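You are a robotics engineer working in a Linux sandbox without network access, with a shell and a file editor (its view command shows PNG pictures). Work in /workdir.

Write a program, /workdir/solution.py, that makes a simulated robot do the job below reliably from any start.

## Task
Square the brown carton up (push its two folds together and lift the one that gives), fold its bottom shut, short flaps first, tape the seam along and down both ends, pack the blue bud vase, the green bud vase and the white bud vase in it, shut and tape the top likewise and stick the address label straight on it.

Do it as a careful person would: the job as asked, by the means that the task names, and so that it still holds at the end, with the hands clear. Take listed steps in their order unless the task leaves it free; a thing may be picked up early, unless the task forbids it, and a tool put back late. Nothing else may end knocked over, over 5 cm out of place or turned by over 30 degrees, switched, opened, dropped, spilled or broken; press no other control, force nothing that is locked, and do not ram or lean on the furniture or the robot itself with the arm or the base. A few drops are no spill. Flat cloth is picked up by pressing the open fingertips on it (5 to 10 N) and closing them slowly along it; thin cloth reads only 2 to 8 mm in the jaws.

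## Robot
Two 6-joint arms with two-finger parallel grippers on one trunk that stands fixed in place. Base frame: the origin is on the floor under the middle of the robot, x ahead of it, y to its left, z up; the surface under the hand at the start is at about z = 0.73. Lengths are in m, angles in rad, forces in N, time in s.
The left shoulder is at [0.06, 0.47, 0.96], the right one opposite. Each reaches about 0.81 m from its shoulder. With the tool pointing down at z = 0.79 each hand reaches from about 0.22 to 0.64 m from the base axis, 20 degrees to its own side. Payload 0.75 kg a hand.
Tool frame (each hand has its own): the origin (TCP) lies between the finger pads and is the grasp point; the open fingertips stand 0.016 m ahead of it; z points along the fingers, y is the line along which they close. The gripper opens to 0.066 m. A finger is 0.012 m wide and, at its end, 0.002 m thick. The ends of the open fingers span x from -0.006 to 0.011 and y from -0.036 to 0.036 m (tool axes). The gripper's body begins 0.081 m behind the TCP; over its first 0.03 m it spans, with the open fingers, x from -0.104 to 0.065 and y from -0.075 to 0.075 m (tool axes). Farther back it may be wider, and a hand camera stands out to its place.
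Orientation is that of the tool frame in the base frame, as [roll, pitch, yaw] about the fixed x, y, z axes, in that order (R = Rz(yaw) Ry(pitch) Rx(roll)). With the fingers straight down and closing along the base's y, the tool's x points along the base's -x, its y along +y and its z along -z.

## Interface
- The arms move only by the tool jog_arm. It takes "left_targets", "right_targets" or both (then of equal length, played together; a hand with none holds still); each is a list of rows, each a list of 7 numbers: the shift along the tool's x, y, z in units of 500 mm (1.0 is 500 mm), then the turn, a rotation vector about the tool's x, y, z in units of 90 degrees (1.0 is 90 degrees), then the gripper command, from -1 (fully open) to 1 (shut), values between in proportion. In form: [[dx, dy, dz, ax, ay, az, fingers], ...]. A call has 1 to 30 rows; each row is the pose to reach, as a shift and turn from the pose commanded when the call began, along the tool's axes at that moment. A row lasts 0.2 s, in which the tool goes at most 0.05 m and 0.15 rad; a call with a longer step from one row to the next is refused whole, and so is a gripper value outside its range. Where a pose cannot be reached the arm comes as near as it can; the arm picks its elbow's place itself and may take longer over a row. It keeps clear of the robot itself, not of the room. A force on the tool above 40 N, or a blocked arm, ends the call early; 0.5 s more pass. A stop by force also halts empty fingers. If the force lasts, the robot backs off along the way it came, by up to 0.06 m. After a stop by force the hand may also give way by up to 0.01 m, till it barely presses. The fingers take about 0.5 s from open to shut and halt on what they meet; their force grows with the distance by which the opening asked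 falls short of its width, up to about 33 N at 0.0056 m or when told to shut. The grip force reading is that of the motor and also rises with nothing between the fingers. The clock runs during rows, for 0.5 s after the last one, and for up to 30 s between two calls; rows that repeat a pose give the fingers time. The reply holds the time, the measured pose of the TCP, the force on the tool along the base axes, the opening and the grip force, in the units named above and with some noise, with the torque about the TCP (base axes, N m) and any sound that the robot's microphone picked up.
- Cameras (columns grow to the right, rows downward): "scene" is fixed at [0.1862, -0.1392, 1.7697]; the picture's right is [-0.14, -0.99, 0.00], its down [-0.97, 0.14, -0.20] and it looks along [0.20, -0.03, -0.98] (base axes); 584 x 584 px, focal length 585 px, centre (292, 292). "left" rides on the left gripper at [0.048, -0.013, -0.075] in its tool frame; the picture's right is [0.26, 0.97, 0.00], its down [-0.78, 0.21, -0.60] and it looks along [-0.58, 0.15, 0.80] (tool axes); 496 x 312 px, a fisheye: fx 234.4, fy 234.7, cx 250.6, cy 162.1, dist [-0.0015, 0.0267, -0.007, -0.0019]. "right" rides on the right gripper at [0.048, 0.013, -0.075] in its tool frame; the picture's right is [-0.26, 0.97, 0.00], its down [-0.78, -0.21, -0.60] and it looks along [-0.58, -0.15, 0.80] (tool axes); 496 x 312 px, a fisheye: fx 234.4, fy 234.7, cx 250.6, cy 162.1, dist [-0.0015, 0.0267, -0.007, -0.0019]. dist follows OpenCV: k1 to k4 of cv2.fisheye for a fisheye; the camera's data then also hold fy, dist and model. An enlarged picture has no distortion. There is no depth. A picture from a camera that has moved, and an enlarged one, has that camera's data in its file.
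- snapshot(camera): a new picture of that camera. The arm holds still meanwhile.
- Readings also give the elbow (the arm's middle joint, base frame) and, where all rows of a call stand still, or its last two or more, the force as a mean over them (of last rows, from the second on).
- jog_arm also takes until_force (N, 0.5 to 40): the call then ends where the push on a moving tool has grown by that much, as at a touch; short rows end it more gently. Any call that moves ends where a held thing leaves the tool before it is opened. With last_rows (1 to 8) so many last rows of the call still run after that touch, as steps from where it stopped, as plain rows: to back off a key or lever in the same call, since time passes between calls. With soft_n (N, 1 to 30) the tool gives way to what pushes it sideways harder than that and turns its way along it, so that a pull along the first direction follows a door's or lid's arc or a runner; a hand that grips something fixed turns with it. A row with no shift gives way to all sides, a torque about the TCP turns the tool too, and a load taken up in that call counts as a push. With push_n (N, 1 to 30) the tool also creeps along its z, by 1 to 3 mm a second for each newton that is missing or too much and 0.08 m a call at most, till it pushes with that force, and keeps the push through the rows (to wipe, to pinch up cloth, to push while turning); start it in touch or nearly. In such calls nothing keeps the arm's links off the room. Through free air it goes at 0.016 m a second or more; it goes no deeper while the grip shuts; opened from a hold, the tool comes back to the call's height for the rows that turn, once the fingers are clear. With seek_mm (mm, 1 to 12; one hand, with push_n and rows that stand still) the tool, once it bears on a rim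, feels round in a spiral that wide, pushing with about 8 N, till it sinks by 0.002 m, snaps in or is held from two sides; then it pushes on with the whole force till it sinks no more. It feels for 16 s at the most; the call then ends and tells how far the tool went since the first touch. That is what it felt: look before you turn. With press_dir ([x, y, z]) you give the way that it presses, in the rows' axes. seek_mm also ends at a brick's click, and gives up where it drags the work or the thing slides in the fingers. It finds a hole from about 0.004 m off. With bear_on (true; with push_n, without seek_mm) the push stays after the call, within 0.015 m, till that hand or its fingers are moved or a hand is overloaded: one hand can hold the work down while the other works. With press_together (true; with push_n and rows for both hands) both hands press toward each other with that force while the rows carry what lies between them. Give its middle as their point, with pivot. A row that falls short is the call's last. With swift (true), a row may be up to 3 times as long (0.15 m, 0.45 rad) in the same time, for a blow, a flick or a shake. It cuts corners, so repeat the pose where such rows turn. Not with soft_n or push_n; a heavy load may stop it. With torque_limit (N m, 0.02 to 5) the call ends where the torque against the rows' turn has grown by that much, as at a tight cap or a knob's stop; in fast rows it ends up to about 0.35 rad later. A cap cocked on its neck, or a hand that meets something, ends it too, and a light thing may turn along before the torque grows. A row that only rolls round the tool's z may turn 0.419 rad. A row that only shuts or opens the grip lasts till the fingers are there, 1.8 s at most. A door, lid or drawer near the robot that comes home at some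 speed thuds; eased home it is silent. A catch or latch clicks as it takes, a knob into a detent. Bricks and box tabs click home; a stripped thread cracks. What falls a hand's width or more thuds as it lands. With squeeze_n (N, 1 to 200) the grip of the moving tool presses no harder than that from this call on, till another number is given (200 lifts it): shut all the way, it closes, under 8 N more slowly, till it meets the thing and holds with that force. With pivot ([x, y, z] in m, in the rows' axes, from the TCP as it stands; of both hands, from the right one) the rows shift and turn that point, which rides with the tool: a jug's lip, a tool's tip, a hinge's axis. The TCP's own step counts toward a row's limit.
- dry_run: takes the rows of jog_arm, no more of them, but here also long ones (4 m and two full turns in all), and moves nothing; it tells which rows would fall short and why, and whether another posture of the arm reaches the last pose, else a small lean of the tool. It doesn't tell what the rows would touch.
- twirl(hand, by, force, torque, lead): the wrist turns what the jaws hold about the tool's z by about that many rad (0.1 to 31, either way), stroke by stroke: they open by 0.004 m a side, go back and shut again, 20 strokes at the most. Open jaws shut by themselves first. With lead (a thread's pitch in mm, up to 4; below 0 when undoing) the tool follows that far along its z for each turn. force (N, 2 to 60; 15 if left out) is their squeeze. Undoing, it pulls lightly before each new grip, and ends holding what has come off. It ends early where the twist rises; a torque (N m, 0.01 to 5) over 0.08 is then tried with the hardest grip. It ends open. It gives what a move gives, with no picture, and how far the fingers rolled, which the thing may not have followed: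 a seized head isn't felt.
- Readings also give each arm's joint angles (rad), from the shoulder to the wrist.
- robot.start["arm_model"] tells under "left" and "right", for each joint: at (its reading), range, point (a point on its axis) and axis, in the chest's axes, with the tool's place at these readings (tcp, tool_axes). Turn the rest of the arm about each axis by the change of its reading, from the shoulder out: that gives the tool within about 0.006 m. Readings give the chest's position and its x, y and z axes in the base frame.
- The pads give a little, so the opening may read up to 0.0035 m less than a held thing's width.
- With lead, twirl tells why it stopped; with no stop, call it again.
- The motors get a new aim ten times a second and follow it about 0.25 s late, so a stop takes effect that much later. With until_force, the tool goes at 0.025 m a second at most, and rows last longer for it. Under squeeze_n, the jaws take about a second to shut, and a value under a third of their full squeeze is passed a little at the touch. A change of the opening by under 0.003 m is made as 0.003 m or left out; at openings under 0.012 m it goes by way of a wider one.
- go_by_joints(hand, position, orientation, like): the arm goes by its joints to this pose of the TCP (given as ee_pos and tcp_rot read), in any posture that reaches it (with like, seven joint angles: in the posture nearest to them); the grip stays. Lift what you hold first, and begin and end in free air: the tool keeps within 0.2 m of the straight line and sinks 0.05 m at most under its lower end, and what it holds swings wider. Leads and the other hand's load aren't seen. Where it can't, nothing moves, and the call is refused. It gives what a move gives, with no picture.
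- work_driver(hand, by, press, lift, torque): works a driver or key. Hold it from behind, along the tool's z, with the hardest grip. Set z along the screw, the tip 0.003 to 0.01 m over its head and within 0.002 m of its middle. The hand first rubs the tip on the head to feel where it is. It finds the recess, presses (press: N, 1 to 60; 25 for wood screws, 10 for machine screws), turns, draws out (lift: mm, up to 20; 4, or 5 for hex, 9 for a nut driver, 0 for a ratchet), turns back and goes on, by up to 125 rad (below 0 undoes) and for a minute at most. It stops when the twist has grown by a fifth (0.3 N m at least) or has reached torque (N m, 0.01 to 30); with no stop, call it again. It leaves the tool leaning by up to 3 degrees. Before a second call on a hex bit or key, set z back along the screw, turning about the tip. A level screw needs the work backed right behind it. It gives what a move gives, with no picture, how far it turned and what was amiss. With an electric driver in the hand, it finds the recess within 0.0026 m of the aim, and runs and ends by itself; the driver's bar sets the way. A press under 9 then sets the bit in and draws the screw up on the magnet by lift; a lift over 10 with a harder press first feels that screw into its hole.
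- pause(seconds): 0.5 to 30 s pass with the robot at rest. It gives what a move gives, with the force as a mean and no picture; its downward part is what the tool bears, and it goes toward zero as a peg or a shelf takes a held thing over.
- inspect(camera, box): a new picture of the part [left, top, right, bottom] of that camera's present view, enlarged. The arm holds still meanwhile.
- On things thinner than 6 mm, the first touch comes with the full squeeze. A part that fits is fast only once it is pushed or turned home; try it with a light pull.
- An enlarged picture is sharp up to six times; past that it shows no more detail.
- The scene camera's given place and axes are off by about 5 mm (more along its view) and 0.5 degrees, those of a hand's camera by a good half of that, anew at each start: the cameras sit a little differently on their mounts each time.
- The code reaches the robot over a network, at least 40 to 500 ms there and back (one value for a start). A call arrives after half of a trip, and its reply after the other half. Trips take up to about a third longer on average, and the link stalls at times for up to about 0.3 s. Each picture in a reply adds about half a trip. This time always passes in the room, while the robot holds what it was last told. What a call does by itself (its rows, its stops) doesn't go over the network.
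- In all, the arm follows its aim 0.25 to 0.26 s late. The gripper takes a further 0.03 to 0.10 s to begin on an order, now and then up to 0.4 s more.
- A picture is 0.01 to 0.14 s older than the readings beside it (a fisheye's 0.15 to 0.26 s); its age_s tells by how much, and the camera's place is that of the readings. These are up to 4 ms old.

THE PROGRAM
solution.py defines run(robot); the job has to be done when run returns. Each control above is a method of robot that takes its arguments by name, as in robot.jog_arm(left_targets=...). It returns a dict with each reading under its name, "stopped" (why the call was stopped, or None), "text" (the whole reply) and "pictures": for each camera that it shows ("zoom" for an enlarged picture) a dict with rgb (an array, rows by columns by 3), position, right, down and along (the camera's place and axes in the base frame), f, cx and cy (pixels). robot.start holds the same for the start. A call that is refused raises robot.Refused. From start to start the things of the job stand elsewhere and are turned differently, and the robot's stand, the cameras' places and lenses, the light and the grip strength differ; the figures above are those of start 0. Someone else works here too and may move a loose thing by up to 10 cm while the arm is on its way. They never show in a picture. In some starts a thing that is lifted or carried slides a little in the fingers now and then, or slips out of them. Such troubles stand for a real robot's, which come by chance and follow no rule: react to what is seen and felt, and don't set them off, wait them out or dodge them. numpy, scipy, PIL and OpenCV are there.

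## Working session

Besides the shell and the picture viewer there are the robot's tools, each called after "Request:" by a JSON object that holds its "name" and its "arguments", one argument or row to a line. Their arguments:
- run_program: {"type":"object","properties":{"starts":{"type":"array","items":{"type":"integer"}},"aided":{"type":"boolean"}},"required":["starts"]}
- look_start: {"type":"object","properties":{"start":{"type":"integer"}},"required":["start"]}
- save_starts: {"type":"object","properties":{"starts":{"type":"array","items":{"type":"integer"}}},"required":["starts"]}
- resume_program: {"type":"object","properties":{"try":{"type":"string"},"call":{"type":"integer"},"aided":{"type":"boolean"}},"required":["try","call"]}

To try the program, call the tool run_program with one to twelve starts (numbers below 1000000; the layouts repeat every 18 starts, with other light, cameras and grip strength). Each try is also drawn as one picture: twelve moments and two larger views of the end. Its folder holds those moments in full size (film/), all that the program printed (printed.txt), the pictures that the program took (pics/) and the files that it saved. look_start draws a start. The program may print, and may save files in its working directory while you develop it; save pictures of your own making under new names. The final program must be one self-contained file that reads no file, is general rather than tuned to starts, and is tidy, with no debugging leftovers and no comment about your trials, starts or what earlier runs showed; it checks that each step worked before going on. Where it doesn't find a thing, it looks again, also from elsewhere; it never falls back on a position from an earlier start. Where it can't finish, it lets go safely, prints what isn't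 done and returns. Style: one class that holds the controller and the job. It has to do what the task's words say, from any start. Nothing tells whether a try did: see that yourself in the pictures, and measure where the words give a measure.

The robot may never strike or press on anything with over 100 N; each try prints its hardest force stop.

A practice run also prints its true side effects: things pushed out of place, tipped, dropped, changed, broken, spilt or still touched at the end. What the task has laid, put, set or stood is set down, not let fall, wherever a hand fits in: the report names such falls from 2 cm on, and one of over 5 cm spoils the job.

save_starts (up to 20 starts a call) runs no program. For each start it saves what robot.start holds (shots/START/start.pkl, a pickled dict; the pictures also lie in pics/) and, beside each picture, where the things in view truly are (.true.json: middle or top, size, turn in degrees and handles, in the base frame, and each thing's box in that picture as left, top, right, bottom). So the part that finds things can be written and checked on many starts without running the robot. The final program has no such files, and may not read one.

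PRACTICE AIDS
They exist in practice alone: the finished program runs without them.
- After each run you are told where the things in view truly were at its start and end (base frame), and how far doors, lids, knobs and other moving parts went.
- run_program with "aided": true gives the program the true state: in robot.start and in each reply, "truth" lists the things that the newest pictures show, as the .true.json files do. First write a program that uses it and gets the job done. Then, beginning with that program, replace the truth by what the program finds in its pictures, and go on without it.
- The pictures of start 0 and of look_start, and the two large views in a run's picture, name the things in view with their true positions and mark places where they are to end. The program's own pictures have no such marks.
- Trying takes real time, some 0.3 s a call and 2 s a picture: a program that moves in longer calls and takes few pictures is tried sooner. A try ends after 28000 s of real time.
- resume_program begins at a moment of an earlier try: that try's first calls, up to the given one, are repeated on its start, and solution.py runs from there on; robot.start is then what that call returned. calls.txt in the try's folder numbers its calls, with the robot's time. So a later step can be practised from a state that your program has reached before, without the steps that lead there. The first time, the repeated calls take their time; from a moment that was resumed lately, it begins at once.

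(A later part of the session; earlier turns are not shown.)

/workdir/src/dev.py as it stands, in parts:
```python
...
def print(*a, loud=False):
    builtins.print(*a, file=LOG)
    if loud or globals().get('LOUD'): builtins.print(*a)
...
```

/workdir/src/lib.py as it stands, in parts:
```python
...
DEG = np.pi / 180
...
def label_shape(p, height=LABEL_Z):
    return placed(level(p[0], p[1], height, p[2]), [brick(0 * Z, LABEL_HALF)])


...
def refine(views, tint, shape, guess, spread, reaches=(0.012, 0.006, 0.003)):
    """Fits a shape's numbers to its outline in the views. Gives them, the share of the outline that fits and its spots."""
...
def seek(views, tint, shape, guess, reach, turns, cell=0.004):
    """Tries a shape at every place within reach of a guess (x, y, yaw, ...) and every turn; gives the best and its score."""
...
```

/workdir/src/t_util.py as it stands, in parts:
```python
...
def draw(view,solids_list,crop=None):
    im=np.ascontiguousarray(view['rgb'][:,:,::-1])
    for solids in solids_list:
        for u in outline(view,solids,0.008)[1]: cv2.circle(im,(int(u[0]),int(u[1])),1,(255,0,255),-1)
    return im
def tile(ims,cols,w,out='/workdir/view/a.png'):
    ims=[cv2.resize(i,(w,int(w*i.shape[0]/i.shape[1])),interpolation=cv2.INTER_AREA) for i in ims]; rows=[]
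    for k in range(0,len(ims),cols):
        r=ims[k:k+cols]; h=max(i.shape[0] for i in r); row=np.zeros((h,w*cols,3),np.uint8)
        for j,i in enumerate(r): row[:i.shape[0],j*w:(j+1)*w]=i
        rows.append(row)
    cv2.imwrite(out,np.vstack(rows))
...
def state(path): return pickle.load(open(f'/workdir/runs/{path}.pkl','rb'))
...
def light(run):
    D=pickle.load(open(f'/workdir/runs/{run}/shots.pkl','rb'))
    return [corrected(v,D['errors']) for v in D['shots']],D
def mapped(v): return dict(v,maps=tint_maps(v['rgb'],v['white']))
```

Request:
{"name": "resume_program", "arguments": {
  "try": "105_start4007",
  "call": 389,
  "aided": true
}}

```text
start 4007: the program ran to its end; ended at 720 s after 97 calls; force stops 0; side effects: none; picture: runs/117_start4007/film.png
truly, at the start (base frame, m): brown carton middle [0.388, -0.334, 0.732], turned -63.0 degrees; bud vase middle [0.373, 0.011, 0.777], turned -93.0 degrees; brown carton inside top [0.351, -0.353, 0.798], turned -63.0 degrees; bud vase middle [0.371, 0.107, 0.777], turned -93.0 degrees; bud vase middle [0.29, 0.058, 0.777], turned -93.0 degrees; address label middle [0.477, -0.059, 0.805], turned -80.0 degrees; brown carton left bottom flap middle [0.303, -0.338, 0.738], turned to 0.0 degrees (shut 90.0, open 0.0); brown carton front bottom flap middle [0.316, -0.371, 0.732], turned to 0.0 degrees (shut 90.0, open 0.0); brown carton left wall middle [0.372, -0.302, 0.738], turned to 2.0 degrees (shut 90.0, open 0.0); brown carton back bottom flap middle [0.376, -0.486, 0.74], turned to 0.0 degrees (shut 90.0, open 0.0); brown carton back wall middle [0.448, -0.449, 0.74], turned to 178.0 degrees (shut 90.0, open 0.0); vase board middle [0.333, 0.061, 0.736], turned 87.0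 degrees; brown carton left top flap middle [0.441, -0.267, 0.738], turned to 0.0 degrees (shut 90.0, open 0.0); brown carton front top flap middle [0.46, -0.296, 0.732], turned to 0.0 degrees (shut 90.0, open 0.0); brown carton back top flap middle [0.52, -0.412, 0.74], turned to 0.0 degrees (shut 90.0, open 0.0); label feeder middle [0.508, -0.054, 0.767], turned -80.0 degrees
truly, at the end (base frame, m): brown carton middle [0.347, -0.256, 0.844], turned -37.0 degrees; bud vase middle [0.376, 0.052, 0.777], turned -93.0 degrees; brown carton inside top [0.387, -0.203, 0.886], turned -37.0 degrees; bud vase middle [0.374, 0.149, 0.777], turned -93.0 degrees; bud vase middle [0.293, 0.1, 0.777], turned -93.0 degrees; address label middle [0.477, -0.059, 0.805], turned -80.0 degrees; brown carton left bottom flap middle [0.333, -0.163, 0.888], turned to 90.6 degrees (shut 90.0, open 0.0); brown carton front bottom flap middle [0.367, -0.23, 0.892], turned to 90.3 degrees (shut 90.0, open 0.0); brown carton left wall middle [0.307, -0.143, 0.844], turned to 88.6 degrees (shut 90.0, open 0.0); brown carton back bottom flap middle [0.41, -0.177, 0.892], turned to 90.4 degrees (shut 90.0, open 0.0); brown carton left top flap middle [0.312, -0.147, 0.767], turned to 11.2 degrees (shut 90.0, open 0.0); brown carton right bottom flap middle [0.444, -0.244, 0.887], turned to 91.1 degrees (shut 90.0, open 0.0); brown carton front top flap middle [0.348, -0.256, 0.763], turned to 1.3 degrees (shut 90.0, open 0.0); brown carton back wall middle [0.429, -0.151, 0.844], turned to 91.4 degrees (shut 90.0, open 0.0); brown carton right wall middle [0.47, -0.264, 0.844], turned to 88.6 degrees (shut 90.0, open 0.0); vase board middle [0.336, 0.103, 0.736], turned 87.0 degrees
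truly, parts that move: brown carton left bottom flap turns from 90 (shut) to 0 (open) degrees: 0 at the start, 0 to 90.6 on the way, 90.6 at the end; brown carton front bottom flap turns from 90 (shut) to 0 (open) degrees: 0 at the start, 0 to 90.4 on the way, 90.3 at the end; brown carton left wall turns from 90 (shut) to 0 (open) degrees: 2 at the start, 2 to 88.7 on the way, 88.6 at the end; brown carton back bottom flap turns from 90 (shut) to 0 (open) degrees: 0 at the start, 0 to 90.4 on the way, 90.4 at the end; brown carton back wall turns from 90 (shut) to 0 (open) degrees: 178 at the start, 91.3 to 178 on the way, 91.4 at the end; brown carton left top flap turns from 90 (shut) to 0 (open) degrees: 0 at the start, 0 to 11.3 on the way, 11.2 at the end; brown carton front top flap turns from 90 (shut) to 0 (open) degrees: 0 at the start, 0 to 1.3 on the way, 1.3 at the end; brown carton back top flap turns from 90 (shut) to 0 (open) degrees: 0 at the start, -7.7 to 0 on the way, -6.7 at the end
end 719.8 calls 486 real 83 step 5
```

```bash
cd /workdir; grep -E "dab|True|False|leg|>>|Trouble" runs/117_start4007/log.txt | cut -c1-200
```

```text
  dab [ -0.112  -0.042 120.   ] box [-0.3 -2.6 -0.1] [ 0.2 -0.1  0.3] roller [-143.2   -3.4  -42.7] slip [0.1 1.4 0.9] op 0.0221 21 L [45.  5.] []
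  dab [ -0.108  -0.04  120.   ] box [-0.1 -2.5 -0.1] [ 0.  -0.1  0.2] roller [-139.6   -6.9  -38.5] slip [ 1.   1.8 -0.4] op 0.0218 21 L [45.  5.] ['heard: rip']
  dab [ -0.112  -0.012 124.   ] box [ 0.3 -2.7 -0.1] [ 0.1 -0.1  0.6] roller [-143.3   -1.5  -13.3] slip [-0.7  0.6  0.6] op 0.0221 21 L [45.  5.] []
  dab [ -0.108  -0.012 124.   ] box [ 0.7 -2.5 -0.1] [ 0.1 -0.1  0.5] roller [-141.2   -8.   -10.7] slip [ 0.9  2.2 -0. ] op 0.0221 21 L [45.  5.] ['heard: rip']
  dab [ 0.112 -0.012 23.   ] box [ 0.3 -1.9 -0.2] [0.2 0.1 0.4] roller [145.1  -2.  -24.3] slip [ 1.5  0.3 -4.9] op 0.0230 21 L [ 33. -23.] ['heard: rip']
  dab [ 0.112 -0.03  25.   ] box [ 0.3 -1.9 -0.2] [0.2 0.1 0.5] roller [146.6   3.7 -33.5] slip [-0.  -1.4 -2.8] op 0.0234 21 L [ 34. -23.] ['heard: rip']
  dab [ 0.112 -0.042 28.   ] box [ 0.3 -1.9 -0.2] [0.2 0.1 0.5] roller [146.9  14.2 -43.7] slip [ 0.9 -4.7 -1.8] op 0.0237 21 L [ 34. -23.] []
  dab [ 0.108 -0.04  28.   ] box [-0.9 -1.6 -0.2] [0.2 0.1 0.8] roller [145.3   6.8 -38.2] slip [ 1.1 -3.2 -1. ] op 0.0237 21 L [ 34. -23.] ['heard: rip']
   >> 459 ['heard: snap']
    leg left ############################ (4mm + 2mm each)
    leg right ############################ (4mm + 2mm each)
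True
```

```bash
cd /workdir; grep -n -E ">>|TROUBLE" runs/104_start4006/log.txt | cut -c1-260; grep -n -E ">>|TROUBLE|watch" runs/104_start4010/log.txt | cut -c1-260; sed -n '/^STEP 13/,$p' runs/104_start4010/log.txt | grep -v "^  File\|^    self\|^    ~\|^    \^\|^Trace\|^$" | cut -c1-200 | head -60
```

```text
72:   >> 398 ['heard: snap, rip']
76:TROUBLE 5 call 399 <run_path>.Trouble: the tape has torn
93:   >> 404 ['heard: thud', 'stopped in row 12 (right hand): the held thing left the tool; the commanded pose is now the measured one']
94:   >> 409 ['stopped in row 12 (right hand): the force on the tool passed its limit at 40 N (the readings are from after the stop); the commanded pose is now the m']
95:   >> 412 ['stopped in row 3 (right hand): the force on the tool passed its limit at 40 N (the readings are from after the stop); the commanded pose is now the me']
114:TROUBLE 5 call 497 <run_path>.Trouble: the tape gun was not found
143:TROUBLE 5 call 565 <run_path>.Trouble: the tape gun was not found
171:TROUBLE 5 call 625 <run_path>.Trouble: the tape gun was not found
3:   watch []
7:   watch [0.0, 0.0, 0.0, 0.35, 0.31]
22:   watch [0.86, 0.86, 0.67, 0.31, 0.38]
30:   watch [0.18, 0.0, 0.0, 0.25, 0.49]
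38:   watch [0.08, 0.0, 0.0, 0.29, 0.27]
49:   watch [0.07, 0.0, 0.0, 0.29, 0.38]
91:   >> 408 ['heard: snap']
101:   watch [0.1, 0.01, 0.0, 0.15, 0.48]
111:   watch [0.07, 0.01, 0.0, 0.22, 0.52]
119:   watch [0.14, 0.01, 0.0, 0.33, 0.31]
132:   watch [0.01, 0.0, 0.32, 0.38]
137:   >> 657 ['stopped in row 5 (right hand): the held thing left the tool; the commanded pose is now the measured one']
139:TROUBLE 9 call 663 <run_path>.Trouble: a vase is not in the fingers
157:   watch [0.0, 0.36, 0.51]
171:   watch [0.0, 0.35, 0.48]
186:   watch [0.21, 0.32]
197:   watch [0.32, 0.37]
235:   >> 940 ['heard: snap']
245:   watch [0.25, 0.57]
248:TROUBLE 13 call 1006 <run_path>.Trouble: the label was not found
269:   watch [0.29, 0.48]
273:TROUBLE 13 call 1054 <run_path>.Trouble: the label was not found
294:   watch [0.26, 0.32]
298:TROUBLE 13 call 1096 <run_path>.Trouble: the label was not found
319:   watch [0.25, 0.24]
STEP 13 sticking the label on
   watch [0.25, 0.57]
   box [ 0.393 -0.163] [142.995  89.476  89.727  82.685  90.35   83.47 ] [] 0.8557312252964426
Trouble with sticking the label on: the label was not found.
TROUBLE 13 call 1006 <run_path>.Trouble: the label was not found
    step()
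                 ~~~~~~~~~~~^^^^^^^^^^^^^^^^^^^^^^^^^^^^^^^^^^^^^^^^^^^^^^^^^^^
    raise Trouble(what + ' was not found')
<run_path>.Trouble: the label was not found
   l [0.534 0.202 0.945] e[-1  1  0] F[14 -7  0] r [ 0.166 -0.246  0.987] e[1 2 1] F[-1 -1  0]
 [1853] trouble:  
  things []
   watch [0.29, 0.48]
   box [ 0.393 -0.163] [142.985  89.537  89.589  82.015  90.652  83.068] [0.67, 0.67, 0.63, 0.77, 0.86] 0.857429718875502
   label on [-24. -24.  -4.] 4.662433639168739e-08 0.0
Trouble with sticking the label on: the label was not found.
TROUBLE 13 call 1054 <run_path>.Trouble: the label was not found
    step()
                 ~~~~~~~~~~~^^^^^^^^^^^^^^^^^^^^^^^^^^^^^^^^^^^^^^^^^^^^^^^^^^^
    raise Trouble(what + ' was not found')
<run_path>.Trouble: the label was not found
   l [0.534 0.201 0.945] e[0 0 0] F[14 -7  0] r [ 0.166 -0.246  0.988] e[1 2 2] F[-2 -2  0]
 [1925] trouble:  
  things []
   watch [0.26, 0.32]
   box [ 0.393 -0.162] [142.984  89.389  89.315  81.832  90.712  83.119] [0.67, 0.68, 0.66, 0.78, 0.85] 0.8588709677419355
   label on [-24. -24.  -4.] 4.662433639168739e-08 0.0
Trouble with sticking the label on: the label was not found.
TROUBLE 13 call 1096 <run_path>.Trouble: the label was not found
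    step()
                 ~~~~~~~~~~~^^^^^^^^^^^^^^^^^^^^^^^^^^^^^^^^^^^^^^^^^^^^^^^^^^^
    raise Trouble(what + ' was not found')
<run_path>.Trouble: the label was not found
   l [0.534 0.201 0.946] e[0 0 0] F[13 -6 -1] r [ 0.165 -0.246  0.988] e[1 2 2] F[ 1 -2  1]
 [1988] trouble:  
  things []
   watch [0.25, 0.24]
   box [ 0.393 -0.162] [143.032  89.551  88.948  81.87   90.928  82.838] [0.66, 0.63, 0.64, 0.77, 0.85] 0.8542914171656687
   label on [-24. -24.  -4.] 4.662433639168739e-08 0.0
   label near (15, 48) [-0.165 -0.934  0.372] 0.6071428571428571
   refused go_by_joints it found no way there; nothing moved
   refused go_by_joints it found no way there; nothing moved
   still [-3.291  2.245] [-0.137  2.273  0.    -0.673 -0.076 -3.038] 0.8191489361702128
   label [-4.199  2.183 -0.877 -0.25   0.188] 0.3382352941176471
   box [ 0.395 -0.16 ] [143.176  89.463  88.741  81.449  90.913  82.845] [0.62, 0.69, 0.66, 0.74, 0.81] 0.8136272545090181
   label on [-4.016  3.72   0.892] 0.7390152215957642 0.7857142857142857
 [2201] after:  
The carton is packed, taped and labelled.
end 2201.0 calls 1211 real 1045 step 13
```

```bash
cd /workdir; cat src/t31.py src/t_util.py; grep -n "^   box\|^STEP" runs/104_start4010/log.txt | cut -c1-150; ls runs/104_start4010; cat src/3_vision.py
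```

```text
from t_util import *
import sys
V,D=light(sys.argv[1]); a,b=int(sys.argv[2]),int(sys.argv[3])
cams=sys.argv[6] if len(sys.argv)>6 else 'lrsz'
W=[v for v in V if a<=v['call']<=b and v['camera'][0] in cams]; print([(v['call'],v['camera'][0]) for v in W])
tile([draw(v,[]) for v in W],int(sys.argv[4]) if len(sys.argv)>4 else 4,int(sys.argv[5]) if len(sys.argv)>5 else 400)
import sys,pickle,time,glob,json
sys.path.insert(0,'/workdir/dev')
from lay import things
sys.path.insert(0,'/workdir/src')
from lib import *
np.set_printoptions(precision=3,suppress=True,linewidth=200)
def prep(p,white=None):
    p=dict(p); 
    for k in('position','right','down','along'): p[k]=np.array(p[k])
    p['maps']=tint_maps(p['rgb'],table_colour(p) if white is None else white); return p
def draw(view,solids_list,crop=None):
    im=np.ascontiguousarray(view['rgb'][:,:,::-1])
    for solids in solids_list:
        for u in outline(view,solids,0.008)[1]: cv2.circle(im,(int(u[0]),int(u[1])),1,(255,0,255),-1)
    return im
def tile(ims,cols,w,out='/workdir/view/a.png'):
    ims=[cv2.resize(i,(w,int(w*i.shape[0]/i.shape[1])),interpolation=cv2.INTER_AREA) for i in ims]; rows=[]
    for k in range(0,len(ims),cols):
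        r=ims[k:k+cols]; h=max(i.shape[0] for i in r); row=np.zeros((h,w*cols,3),np.uint8)
        for j,i in enumerate(r): row[:i.shape[0],j*w:(j+1)*w]=i
        rows.append(row)
    cv2.imwrite(out,np.vstack(rows))
STARTS=list(range(18))+list(range(1001,1021))
def shots(run):
    D=pickle.load(open(f'/workdir/runs/{run}/shots.pkl','rb')); out=[]
    for v in D['shots']:
        v=dict(v); v['maps']=tint_maps(v['rgb'],v['white']); v['raw']=v; out.append(corrected(v,D['errors']))
    return out,D
def state(path): return pickle.load(open(f'/workdir/runs/{path}.pkl','rb'))
def obst(d,without=()): return [b for n,bs in d['blocks'].items() if n not in without for b in bs]
def light(run):
    D=pickle.load(open(f'/workdir/runs/{run}/shots.pkl','rb'))
    return [corrected(v,D['errors']) for v in D['shots']],D
def mapped(v): return dict(v,maps=tint_maps(v['rgb'],v['white']))
2:STEP 0 looking round
6:STEP 1 squaring the carton
21:STEP 2 standing the carton
26:   box [ 0.401 -0.17 ] [141.792  89.767   0.595   0.097   2.178  -4.836] [] 0.8625
29:STEP 3 spreading the bottom flaps
31:   box [ 0.4  -0.17] [141.711  89.914   0.882   0.446   2.231  -4.825] [] 0.8588709677419355
34:   box [ 0.397 -0.169] [139.493  91.763   0.633 -10.733   1.573 -11.11 ] [] 0.7867924528301887
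37:STEP 4 folding the short bottom flaps
39:   box [ 0.397 -0.169] [139.467  91.652   0.549 -11.659   1.855 -10.534] [] 0.7585551330798479
45:   box [ 0.395 -0.162] [140.29   88.481  88.205 -11.492  87.872 -10.956] [] 0.7858439201451906
48:STEP 5 shutting and taping the bottom
50:   box [ 0.395 -0.163] [140.439  88.51   88.379 -10.796  87.915 -10.978] [] 0.7553191489361702
100:STEP 6 turning the carton over
102:   box [ 0.398 -0.16 ] [139.181  89.853  89.45   84.636  90.189  88.844] [] 0.7172557172557172
107:   box [ 0.401 -0.172] [142.835  90.167   2.379  -2.107  -0.015 -13.511] [] 0.8443496801705757
110:STEP 7 spreading the top flaps
112:   box [ 0.401 -0.172] [142.914  90.15    2.456  -1.834  -0.578 -13.528] [] 0.8574468085106383
115:   box [ 0.393 -0.182] [141.449  89.612   2.277  -1.907  -0.135 -19.73 ] [] 0.8586956521739131
118:STEP 8 packing the blue vase
120:   box [ 0.393 -0.182] [141.468  89.549   2.175  -1.784  -0.003 -19.904] [] 0.8622881355932204
122:   box [ 0.397 -0.17 ] [142.352  89.798   2.265  -1.905  -0.375 -19.756] [] 0.8931623931623932
131:STEP 9 packing the green vase
133:   box [ 0.397 -0.17 ] [142.416  89.365   1.86   -2.548   0.358 -19.153] [] 0.8589743589743589
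158:   box [ 0.396 -0.17 ] [142.299  89.766   2.429  -2.637  -0.307 -19.535] [0.71, 0.32, 0.31, 0.37, 0.37] 0.8863157894736842
170:STEP 10 packing the white vase
172:   box [ 0.397 -0.17 ] [142.379  89.455   1.947  -2.217   0.018 -19.847] [] 0.8831168831168831
185:STEP 11 folding the short top flaps
187:   box [ 0.397 -0.17 ] [142.449  89.491   2.209  -2.096  -0.132 -19.845] [] 0.8794178794178794
193:   box [ 0.392 -0.167] [142.458  89.607  87.722  -2.455  87.738 -19.213] [] 0.8981670061099797
196:STEP 12 shutting and taping the top
198:   box [ 0.392 -0.167] [142.488  89.657  87.423  -2.263  87.69  -19.407] [] 0.8955823293172691
244:STEP 13 sticking the label on
246:   box [ 0.393 -0.163] [142.995  89.476  89.727  82.685  90.35   83.47 ] [] 0.8557312252964426
270:   box [ 0.393 -0.163] [142.985  89.537  89.589  82.015  90.652  83.068] [0.67, 0.67, 0.63, 0.77, 0.86] 0.857429718875502
295:   box [ 0.393 -0.162] [142.984  89.389  89.315  81.832  90.712  83.119] [0.67, 0.68, 0.66, 0.78, 0.85] 0.8588709677419355
320:   box [ 0.393 -0.162] [143.032  89.551  88.948  81.87   90.928  82.838] [0.66, 0.63, 0.64, 0.77, 0.85] 0.8542914171656687
327:   box [ 0.395 -0.16 ] [143.176  89.463  88.741  81.449  90.913  82.845] [0.62, 0.69, 0.66, 0.74, 0.81] 0.8136272545090181
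calls.txt
film
film.png
log.txt
m0.pkl
m1.pkl
m10.pkl
m11.pkl
m12.pkl
m13.pkl
m2.pkl
m3.pkl
m4.pkl
m5.pkl
m6.pkl
m7.pkl
m8.pkl
m9.pkl
pics
printed.txt
shots.pkl
solution.py
# ---------------------------------------------------------------- pictures

def project(view, points):
    d = points - view['position']
    x, y, z = d @ view['right'], d @ view['down'], d @ view['along']
    if view.get('model') == 'fisheye':
        r = np.hypot(x, y) + 1e-12
        angle = np.arctan2(r, z)
        scale = angle * np.polyval([*view['dist'][::-1], 1], np.minimum(angle, 1.3) ** 2) / r
    else:
        scale = 1 / np.maximum(z, 1e-3)
    return np.stack([view['cx'] + view['f'] * x * scale, view['cy'] + view.get('fy', view['f']) * y * scale], axis=-1)


def moved(view, T):
    """The view with its camera carried along by the motion T."""
    axes = {name: T[:3, :3] @ view[name] for name in ('right', 'down', 'along')}
    return dict(view, position=apply(T, view['position']), **axes)


def sample(image, pixels):
    """Values of a one-channel image at these pixels; NaN outside it."""
    flat = np.asarray(pixels, np.float32).reshape(-1, 2) - 0.5
    padded = np.resize(flat, (len(flat) // 1000 + 1, 1000, 2))
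    values = cv2.remap(image, padded, None, cv2.INTER_LINEAR, borderMode=cv2.BORDER_CONSTANT, borderValue=np.nan)
    return values.ravel()[:len(flat)].reshape(np.shape(pixels)[:-1])


def colours_at(view, points):
    pixels = project(view, points)
    return np.stack([sample(view['rgb'][..., k].astype(np.float32), pixels) for k in range(3)], axis=1) + 4


def table_colour(view):
    """The colour that the bare table has in a camera, scaled to a mean of one; None where it shows too little of it."""
    colours = colours_at(view, grid(np.linspace(0.3, 0.6, 30), np.linspace(-0.7, 0.15, 70), [TABLE]))
    colours = colours[np.isfinite(colours[:, 0]) & (colours.max(axis=1) < 255) & (colours.min(axis=1) > 60)]
    if len(colours) < 100:
        return None
    colours = colours[colours[:, 2] > 0.85 * np.percentile(colours[:, 2], 95)]
    return np.median(colours / colours.mean(axis=1, keepdims=True), axis=0)


def tint_maps(rgb, white):
    """For each colour of the job, how much of it each pixel has, from 0 to 1; NaN on the dark grey robot."""
    image = (cv2.GaussianBlur(rgb.astype(np.float32), (0, 0), 0.7) + 4) / white.astype(np.float32)
    r, g, b = np.log(image).transpose(2, 0, 1)
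    light = image.mean(axis=2) / np.percentile(image.mean(axis=2), 92)
    grey = (light < 0.45) & (r - b < 0.13) & (np.abs(g - r) < 0.25) & (b - g < 0.35)
    robot = cv2.dilate(cv2.morphologyEx(grey.astype(np.uint8), cv2.MORPH_OPEN, np.ones((3, 3))), np.ones((5, 5))) > 0
    maps = {'brown': (r - b) / 0.34, 'wood': (r - b) / 0.17, 'red': (r - g - 0.45) / 0.45, 'tape': (r - b - 0.5) / 0.35,
            'blue': (b - r - 0.15) / 0.5, 'green': np.minimum(g - r - 0.08, g - b + 0.15) / 0.25}
    maps = {name: np.where(robot & (name in ('brown', 'wood')), np.nan, np.clip(value, 0, 1)).astype(np.float32)
            for name, value in maps.items()}
    maps['wood'] -= np.clip((r - b - 0.24) / 0.08, 0, 1)
    plain = np.clip(1 - (np.abs(r - b + 0.1) - 0.12) / 0.22, 0, 1) * np.clip((0.25 - g + r) / 0.15, 0, 1)
    maps['white'] = (plain * np.clip((light - 0.25) / 0.2, 0, 1)).astype(np.float32)
    maps['navy'] = (np.clip((b - r - 0.1) / 0.12, 0, 1) * np.clip((0.6 - light) / 0.2, 0, 1)).astype(np.float32)
    maps['paper'] = (plain * np.clip((light - 0.15) / 0.7, 0, 1)).astype(np.float32)
    return maps


def rim(view, solid):
    """Indices of a convex solid's corners along its outline in a view."""
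    rays = solid - view['position']
    axis = unit(rays.mean(axis=0))
    across = unit(np.cross(axis, view['down']))
    plane = rays @ np.array([across, np.cross(axis, across)]).T / np.maximum(rays @ axis, 1e-3)[:, None]
    return cv2.convexHull((1000 * plane).astype(np.float32), returnPoints=False).ravel()


def outline(view, solids, spacing):
    """Spots on the joint outline of solids: weights on their corners, pixels and outward normals."""
    corners, first = np.vstack(solids), 0
    cover = np.zeros((2 * view['rgb'].shape[0], 2 * view['rgb'].shape[1]), np.uint8)
    weights, pixels, normals = [], [], []
    for solid in solids:
        ring = rim(view, solid) + first
        ends, first = np.roll(ring, -1), first + len(solid)
        lengths = norm(corners[ends] - corners[ring])
        counts = np.ceil(lengths / spacing).astype(int)
        edge = np.repeat(np.arange(len(ring)), counts)
        part = np.concatenate([(np.arange(n) + 0.5) / n for n in counts])
        spots = np.zeros((len(edge), len(corners)))
        spots[np.arange(len(edge)), ring[edge]], spots[np.arange(len(edge)), ends[edge]] = 1 - part, part
        at = project(view, spots @ corners)
        tangent = unit(project(view, spots @ corners + 0.01 * (corners[ends] - corners[ring])[edge]) - at)
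        normal = tangent[:, ::-1] * [1, -1]
        normal *= np.sign(np.sum((at - at.mean(axis=0)) * normal))
        hull = cv2.convexHull(np.clip(2 * np.vstack([at, project(view, corners[ring])]), -4e3, 4e3).astype(np.int32))
        cv2.fillConvexPoly(cover, hull, 1)
        long = lengths[edge] > min(0.005, lengths.max() / 2)
        weights, pixels, normals = weights + [spots[long]], pixels + [at[long]], normals + [normal[long]]
    weights, pixels, normals = np.vstack(weights), np.vstack(pixels), np.vstack(normals)
    cover = cover.astype(np.float32)
    bare = (sample(cover, 2 * (pixels + 1.5 * normals)) < 0.5) & (sample(cover, 2 * (pixels + 4 * normals)) < 0.5)
    return weights[bare], pixels[bare], normals[bare]


def find_edges(view, tint, solids, reach, spacing=0.008):
    """Where the tint really ends, within reach (m) of each outline spot; also the share of spots in view that found it."""
    weights, pixels, normals = outline(view, solids, spacing)
    span = np.clip(reach * view['f'] / norm(np.vstack(solids).mean(axis=0) - view['position']), 2, 40)
    steps = np.arange(-span, span + 0.1, 0.25)
    line = pixels[:, None] + steps[None, :, None] * normals[:, None]
    image, side = view['maps'][tint], 1.5 * normals[:, None]
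    drop = sample(image, line - side) - sample(image, line + side)
    seen = np.isfinite(drop[:, len(steps) // 2])
    drop = np.nan_to_num(drop)
    best = (drop * (1 - 0.4 * np.abs(steps) / span)).argmax(axis=1)
    near = drop * (np.abs(steps - steps[best][:, None]) <= 2)
    peak = np.maximum(near - 0.6 * near.max(axis=1, keepdims=True), 0) + 1e-9
    found = pixels + (peak @ steps / peak.sum(axis=1))[:, None] * normals
    good = seen & (near.max(axis=1) > 0.3)
    return {'weights': weights[good], 'pixels': found[good], 'normals': normals[good], 'seen': int(seen.sum())}


def edge_errors(view, corners, edges):
    """How far (mm) the outline lies from the edges found."""
    points = edges['weights'] @ corners
    pixels = np.sum((project(view, points) - edges['pixels']) * edges['normals'], axis=1)
    return pixels * norm(points - view['position']) * 1000 / view['f']


def softened(errors):
    """Errors, given in units of a tolerance, so that those far beyond it count for little in a fit."""
    return np.sign(errors) * np.sqrt(np.log1p(errors ** 2))


def refine(views, tint, shape, guess, spread, reaches=(0.012, 0.006, 0.003)):
    """Fits a shape's numbers to its outline in the views. Gives them, the share of the outline that fits and its spots."""
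    guess, spread = np.asarray(guess, float), np.asarray(spread, float)
    p = guess
    for reach in reaches:
        edges = [find_edges(view, tint, shape(p), reach) for view in views]

        def errors(numbers):
            corners = np.vstack(shape(numbers))
            return np.concatenate([edge_errors(view, corners, found) for view, found in zip(views, edges)])

        def misfit(numbers):
            return np.concatenate([250 * reach * softened(errors(numbers) / (250 * reach)), 3 * (numbers - guess) / spread])

        p = least_squares(misfit, p, x_scale=spread, max_nfev=12).x
    hits = int(np.sum(np.abs(errors(p)) < 2))
    return p, hits / max(1, sum(found['seen'] for found in edges)), hits


def seek(views, tint, shape, guess, reach, turns, cell=0.004):
    """Tries a shape at every place within reach of a guess (x, y, yaw, ...) and every turn; gives the best and its score."""
    guess = np.asarray(guess, float)
    corners = np.vstack(shape(guess))
    height, band = corners[:, 2].mean(), max(3, round(0.02 / cell)) | 1
    half = int((1.5 * norm(corners[:, :2] - guess[:2]).max() + 0.03) / cell)
    slack = int(reach / cell)
    axis = np.arange(-half - slack, half + slack + 1) * cell
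    plane = np.stack(np.broadcast_arrays(guess[0] + axis, guess[1] + axis[:, None], height), axis=-1)
    images = [np.nan_to_num(2 * sample(view['maps'][tint], project(view, plane)) - 1) for view in views]
    best = (-np.inf, guess)
    for turn in turns:
        p = guess + turn * (np.arange(len(guess)) == 2)
        score, solids = 0, shape(p)
        for view, image in zip(views, images):
            inside = np.zeros((2 * half + 1, 2 * half + 1), np.uint8)
            for solid in solids:
                rays = solid - view['position']
                hit = view['position'] + rays * ((height - view['position'][2]) / np.minimum(rays[:, 2:], -0.02))
                cv2.fillConvexPoly(inside, cv2.convexHull(np.round((hit[:, :2] - guess[:2]) / cell + half).astype(np.int32)), 1)
            kernel = np.ones((band, band))
            core, around = inside.astype(np.float32), (cv2.dilate(inside, kernel) - inside).astype(np.float32)
            core -= 0.7 * cv2.erode(inside, kernel)
            score = score + cv2.matchTemplate(image, core / core.sum() - around / max(around.sum(), 1), cv2.TM_CCORR) / 2
        _, top, _, spot = cv2.minMaxLoc(score / len(views))
        if top > best[0]:
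            p[:2] += (np.array(spot) - slack) * cell
            best = (top, p)
    return best[1], best[0]


def changed(before, after, blocks):
    """The share of the blocks' tops that looks different in two views."""
    square = grid(*[np.linspace(-0.7, 0.7, 6)] * 2, [1])
    points = np.vstack([apply(T, square * np.take(half, [0, -2, -1])) for T, half in blocks])
    return np.mean(norm(np.log(colours_at(before, points) / colours_at(after, points))) > 0.2)


def seen_mean(values):
    """Each row's mean over the values that were in view; NaN where under a third were."""
    seen = np.isfinite(values).sum(axis=1)
    return np.where(3 * seen >= values.shape[1], np.nansum(values, axis=1) / np.maximum(seen, 1), np.nan)


def seek_vase(views, colour, centre, reach, height, cell=0.003):
    """Tries a vase at every place within reach: glaze must show above and the brown sleeve round it. Gives its foot or None."""
    axis = np.arange(-reach, reach + cell / 2, cell)
    feet = grid(centre[0] + axis, centre[1] + axis, [0])
    feet[:, 2] = height(feet)
    glaze = np.vstack([RING[::4] * 0.017 + 0.036 * Z, RING[2::4] * 0.01 + 0.044 * Z])
    scores = []
    for view in views:
        facing = RING[RING @ unit((view['position'] - centre) * [1, 1, 0]) > -0.2]
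        sleeve = np.vstack([facing * 0.026 + 0.022 * Z, facing[::2] * 0.0265 + 0.012 * Z])
        inner, outer, brown = (seen_mean(sample(view['maps'][tint], project(view, feet[:, None] + spots)))
                               for tint, spots in ((colour, glaze), (colour, sleeve), ('brown', sleeve)))
        scores.append((inner - outer) * (0.3 + 0.7 * brown))
    scores = np.nansum(scores, axis=0) / np.maximum(np.isfinite(scores).sum(axis=0), min(2, len(views)))
    x, y, z = feet[scores.argmax()]
    spot, share, _ = refine(views, colour, lambda p: vase_shape([*p, z], colour), [x, y], [0.01, 0.01], (0.005, 0.003))
    return np.array([*spot, z]) if scores.max() > 0.55 and share > 0.2 else None


def vase_below(view, foot):
    """A vase that a hand looks into from close above, by its round edges: throat, lip and sleeve. Gives its foot or None."""
    edges = ((0.005, 0.0605), (0.0085, 0.07), (0.0115, 0.07), (0.0255, 0.03))
    rings = [np.vstack([RING * (radius + side) + height * Z for radius, height in edges]) for side in (-0.0008, 0.0008)]
    for cell in (0.001, 0.0002):
        feet = foot + cell * grid(range(-18, 19), range(-18, 19), [0])
        inner, outer = (np.log(colours_at(view, np.vstack(feet[:, None] + ring))) for ring in rings)
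        scores = np.nan_to_num(np.minimum(norm(inner - outer), 0.4)).reshape(len(feet), -1).mean(axis=1)
        foot = feet[scores.argmax()]
    return foot if scores.max() > 0.25 else None
```

View /workdir/runs/104_start4010/film.png

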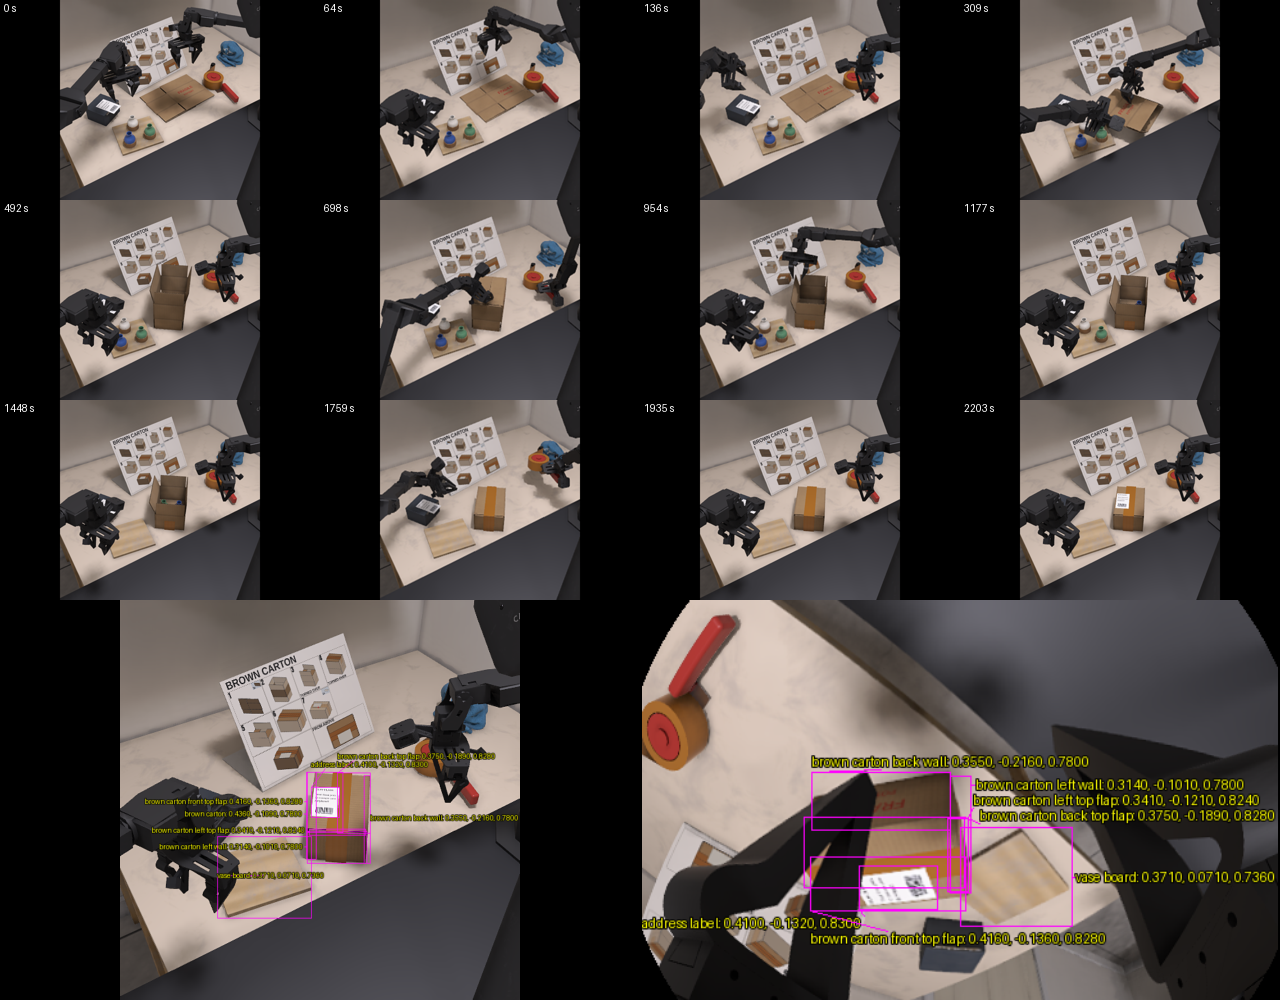

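```bash
cd /workdir/src; cat > t40.py <<'EOF'
from t_util import *
run=sys.argv[1]; a,b=int(sys.argv[2]),int(sys.argv[3])
V,D=light(run); d=state(run+'/m13'); print(d['label'])
W=[mapped(v) for v in V if a<=v['call']<=b]; print([(v['call'],v['camera'][0]) for v in W])
views=[]; ims=[]
for v in W:
    views.append(v)
    feeder,fs = seek(views, 'navy', feeder_shape, [0.55, 0.05, 0], 0.25, np.arange(-45, 45, 6) * DEG, 0.005)
    label, score = seek(views, 'paper', label_shape, feeder * [1, 1, 0], 0.045, np.arange(-60, 61, 4) * DEG, 0.003)
    label2, share, h = refine(views, 'paper', label_shape, label, [0.02, 0.02, 0.1], (0.006, 0.003))
    print(feeder,round(fs,2),label,round(score,2),label2,round(share,2),h)
    ims+=[draw(v,[label_shape(d['label'])]), cv2.cvtColor((255*np.nan_to_num(v['maps']['navy'])).astype(np.uint8),cv2.COLOR_GRAY2BGR),cv2.cvtColor((255*np.nan_to_num(v['maps']['paper'])).astype(np.uint8),cv2.COLOR_GRAY2BGR)]
tile(ims[:12],3,400)
EOF
python3 - <<'EOF'
from t_util import *
V,D=light('104_start4010'); print([(v['call'],v['camera'][0]) for v in V if 965<=v['call']<=1008])
EOF
```

```text
[(967, 's'), (971, 's'), (972, 's'), (975, 'r'), (980, 's'), (983, 'l'), (987, 'r'), (989, 's'), (992, 'l'), (995, 'l'), (999, 'l'), (1003, 'l'), (1006, 'l'), (1007, 's')]
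```

```bash
cd /workdir/src; python3 t40.py 104_start4010 989 1006; sed -n '/def label_shape/,/^def feeder_blocks/p' 2_models.py; grep -n "LABEL_\|FEEDER" 2_models.py | head
```

```text
[0.536 0.091 0.538]
[(989, 's'), (992, 'l'), (995, 'l'), (999, 'l'), (1003, 'l'), (1006, 'l')]
[0.655 0.17  0.367] 0.2 [ 0.61   0.2   -0.209] 0.06 [ 0.61   0.2   -0.209] 0.0 0
[0.57  0.1   0.576] 0.24 [0.537 0.091 0.489] 0.28 [0.537 0.093 0.525] 0.32 27
[0.565 0.115 0.681] 0.23 [0.535 0.091 0.489] 0.35 [0.534 0.092 0.534] 0.34 43
[0.565 0.115 0.681] 0.25 [0.535 0.091 0.489] 0.38 [0.534 0.092 0.535] 0.37 62
[0.565 0.115 0.681] 0.27 [0.535 0.091 0.489] 0.39 [0.534 0.092 0.534] 0.39 81
[0.555 0.115 0.576] 0.27 [0.534 0.091 0.489] 0.4 [0.535 0.092 0.532] 0.39 99
def label_shape(p, height=LABEL_Z):
    return placed(level(p[0], p[1], height, p[2]), [brick(0 * Z, LABEL_HALF)])


def held_label_shape(p):
    """The free part of a label that the hand holds: place and yaw of its far end, its lean and that end's height."""
    return placed(level(p[0], p[1], p[4], p[2]) @ pose(0 * Z, spin(1, p[3])), [brick(-0.034 * X, LABEL_HALF * [2 / 3, 1, 1])])


# The red parts of the tape gun. Its frame lies in the roller, x toward the nose, z out of the hub.
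GUN_RED = [drum(GUN_HUB, (0.037, 0.0235), (0.037, 0.0245)),
           np.vstack([GUN_HANDLE + octant * ([0.0575, 0.0035, 0.009] + 0.007 * unit(CUBE[1:7])) for octant in 2 * CUBE - 1])]


def gun_shape(p):
    return placed(level(p[0], p[1], GUN_Z, p[2]), GUN_RED)


GLAZE = [drum(0 * Z, (0.0215, 0.025), (0.0232, 0.032), (0.0208, 0.042), (0.0143, 0.051), (0.008, 0.056)),
         drum(0 * Z, (0.0088, 0.056), (0.0088, 0.064)), drum(0 * Z, (0.0112, 0.0685), (0.0112, 0.07))]


def vase_shape(foot, colour):
    """The glazed part of a vase; below it is a brown sleeve. The darker the glaze, the more of its edge is lost in gloss."""
    swell = {'blue': 1.0, 'green': 1.035, 'white': 1.095}[colour]
    return [solid * [swell, swell, 1] + foot for solid in GLAZE]


def vase_blocks(foot):
    return [(pose(foot + 0.022 * Z), (VASE_RADIUS, 0.022)), (pose(foot + 0.055 * Z), (0.014, 0.015))]


def board_blocks(p):
    return [(level(p[0], p[1], TABLE + BOARD_HALF[2], p[2]), BOARD_HALF)]


def feeder_blocks(p):
5:VASE_HEIGHT, VASE_RADIUS, BOARD_TOP, LABEL_Z = 0.07, 0.0265, TABLE + 0.012, TABLE + 0.075
6:LABEL_HALF = np.array([0.051, 0.03, 0.0001])
7:BOARD_HALF, FEEDER_HALF = np.array([0.095, 0.085, 0.006]), np.array([0.06, 0.06, 0.0375])
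72:    return placed(level(p[0], p[1], (TABLE + LABEL_Z) / 2, p[2]), [brick(0 * Z, FEEDER_HALF)])
75:def label_shape(p, height=LABEL_Z):
76:    return placed(level(p[0], p[1], height, p[2]), [brick(0 * Z, LABEL_HALF)])
81:    return placed(level(p[0], p[1], p[4], p[2]) @ pose(0 * Z, spin(1, p[3])), [brick(-0.034 * X, LABEL_HALF * [2 / 3, 1, 1])])
112:    frame = level(p[0], p[1], LABEL_Z, p[2])
113:    return [(frame @ pose([0.032, 0, -FEEDER_HALF[2]]), FEEDER_HALF), (frame, LABEL_HALF)]
```

View /workdir/view/a.png

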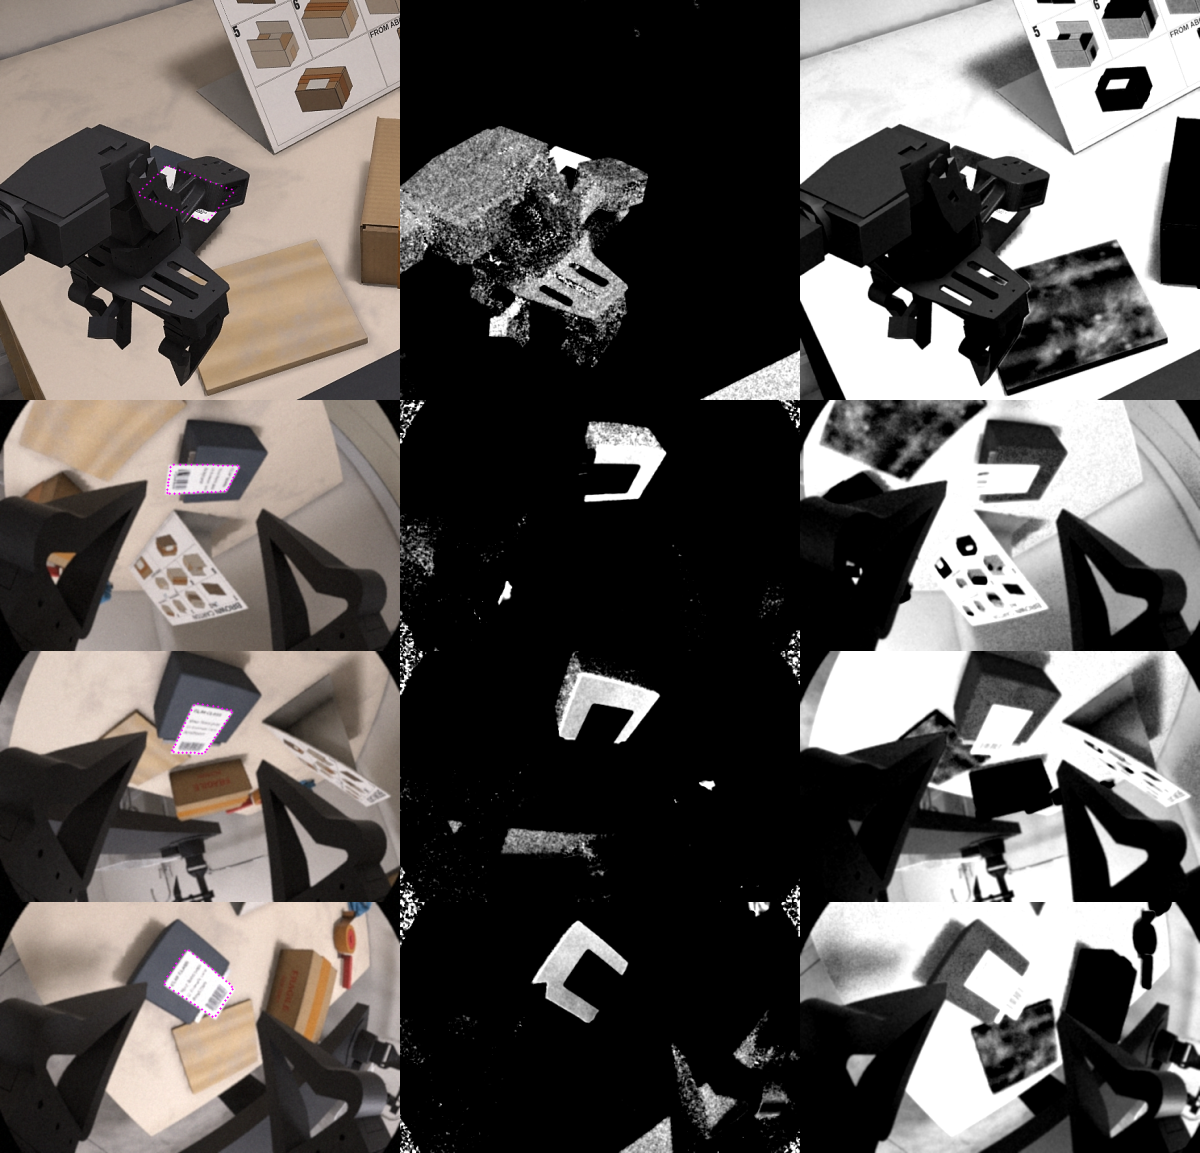

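```bash
cd /workdir; grep -l "left the tool" runs/*/log.txt runs/*/printed.txt 2>/dev/null | head -20; grep -h "left the tool" runs/*/log.txt | cut -c1-150 | head -20; sed -n 398,412p runs/104_start4006/calls.txt | cut -c1-200; sed -n 76,96p runs/104_start4006/log.txt | cut -c1-200; sed -n 100,127p src/2_models.py; grep -n "^GUN\|^CARD\|^HALF" src/2_models.py
```

```text
runs/104_start4006/log.txt
runs/104_start4010/log.txt
   >> 404 ['heard: thud', 'stopped in row 12 (right hand): the held thing left the tool; the commanded pose is now the measured one']
   >> 657 ['stopped in row 5 (right hand): the held thing left the tool; the commanded pose is now the measured one']
398 714.7 s jog_arm
399 715.7 s jog_arm
400 716.0 s inspect
401 719.1 s jog_arm
402 720.8 s jog_arm
403 727.6 s jog_arm
404 731.2 s jog_arm
405 732.3 s go_by_joints
406 733.3 s go_by_joints
407 734.7 s jog_arm
408 736.3 s jog_arm
409 739.5 s jog_arm
410 740.5 s go_by_joints
411 741.5 s go_by_joints
412 742.9 s jog_arm
TROUBLE 5 call 399 <run_path>.Trouble: the tape has torn
Traceback (most recent call last):
  File "solution.py", line 2279, in attempt
    step()
    ~~~~^^
  File "solution.py", line 2211, in shut_and_tape
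    self.tape_seam()
    ~~~~~~~~~~~~~~^^
  File "solution.py", line 1917, in tape_seam
    height = self.roll_tape(ROLLER_UP - 0.001, [(-0.09, 85), (-0.05, 85), (-0.01, 85)])
  File "solution.py", line 1870, in roll_tape
    raise Trouble('the tape has torn')
<run_path>.Trouble: the tape has torn

   l [ 0.363 -0.142  0.898] e[-7  4  1] F[ 0  0 13] r [ 0.497 -0.21   1.079] e[-2  3 -1] F[3 0 1]
 [716] trouble:  
  things []
   >> 404 ['heard: thud', 'stopped in row 12 (right hand): the held thing left the tool; the commanded pose is now the measured one']
   >> 409 ['stopped in row 12 (right hand): the force on the tool passed its limit at 40 N (the readings are from after the stop); the commanded pose is now the m']
   >> 412 ['stopped in row 3 (right hand): the force on the tool passed its limit at 40 N (the readings are from after the stop); the commanded pose is now the me']
IN RECOVER , grips)
    return [solid * [swell, swell, 1] + foot for solid in GLAZE]


def vase_blocks(foot):
    return [(pose(foot + 0.022 * Z), (VASE_RADIUS, 0.022)), (pose(foot + 0.055 * Z), (0.014, 0.015))]


def board_blocks(p):
    return [(level(p[0], p[1], TABLE + BOARD_HALF[2], p[2]), BOARD_HALF)]


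def feeder_blocks(p):
    frame = level(p[0], p[1], LABEL_Z, p[2])
    return [(frame @ pose([0.032, 0, -FEEDER_HALF[2]]), FEEDER_HALF), (frame, LABEL_HALF)]


def gun_blocks(p):
    frame = level(p[0], p[1], GUN_Z, p[2])
    return [(frame @ pose(GUN_HUB), (0.056, 0.03)), (frame @ pose([-0.22, 0.03, 0]), (0.075, 0.018, 0.03)),
            (frame @ pose([-0.03, 0.01, 0]), (0.045, 0.028, 0.03))]


def carton_blocks(solids, frame):
    """A block round the carton's solids, along the axes of a frame."""
    corners = apply(inverse(frame), np.vstack(solids))
    return [(frame @ pose((corners.min(axis=0) + corners.max(axis=0)) / 2), np.ptp(corners, axis=0) / 2)]


8:GUN_Z = TABLE + 0.029
9:GUN_HUB, GUN_HANDLE = np.array([-0.106, 0.06, 0.0]), np.array([-0.227, 0.033, 0.0])
85:GUN_RED = [drum(GUN_HUB, (0.037, 0.0235), (0.037, 0.0245)),
```

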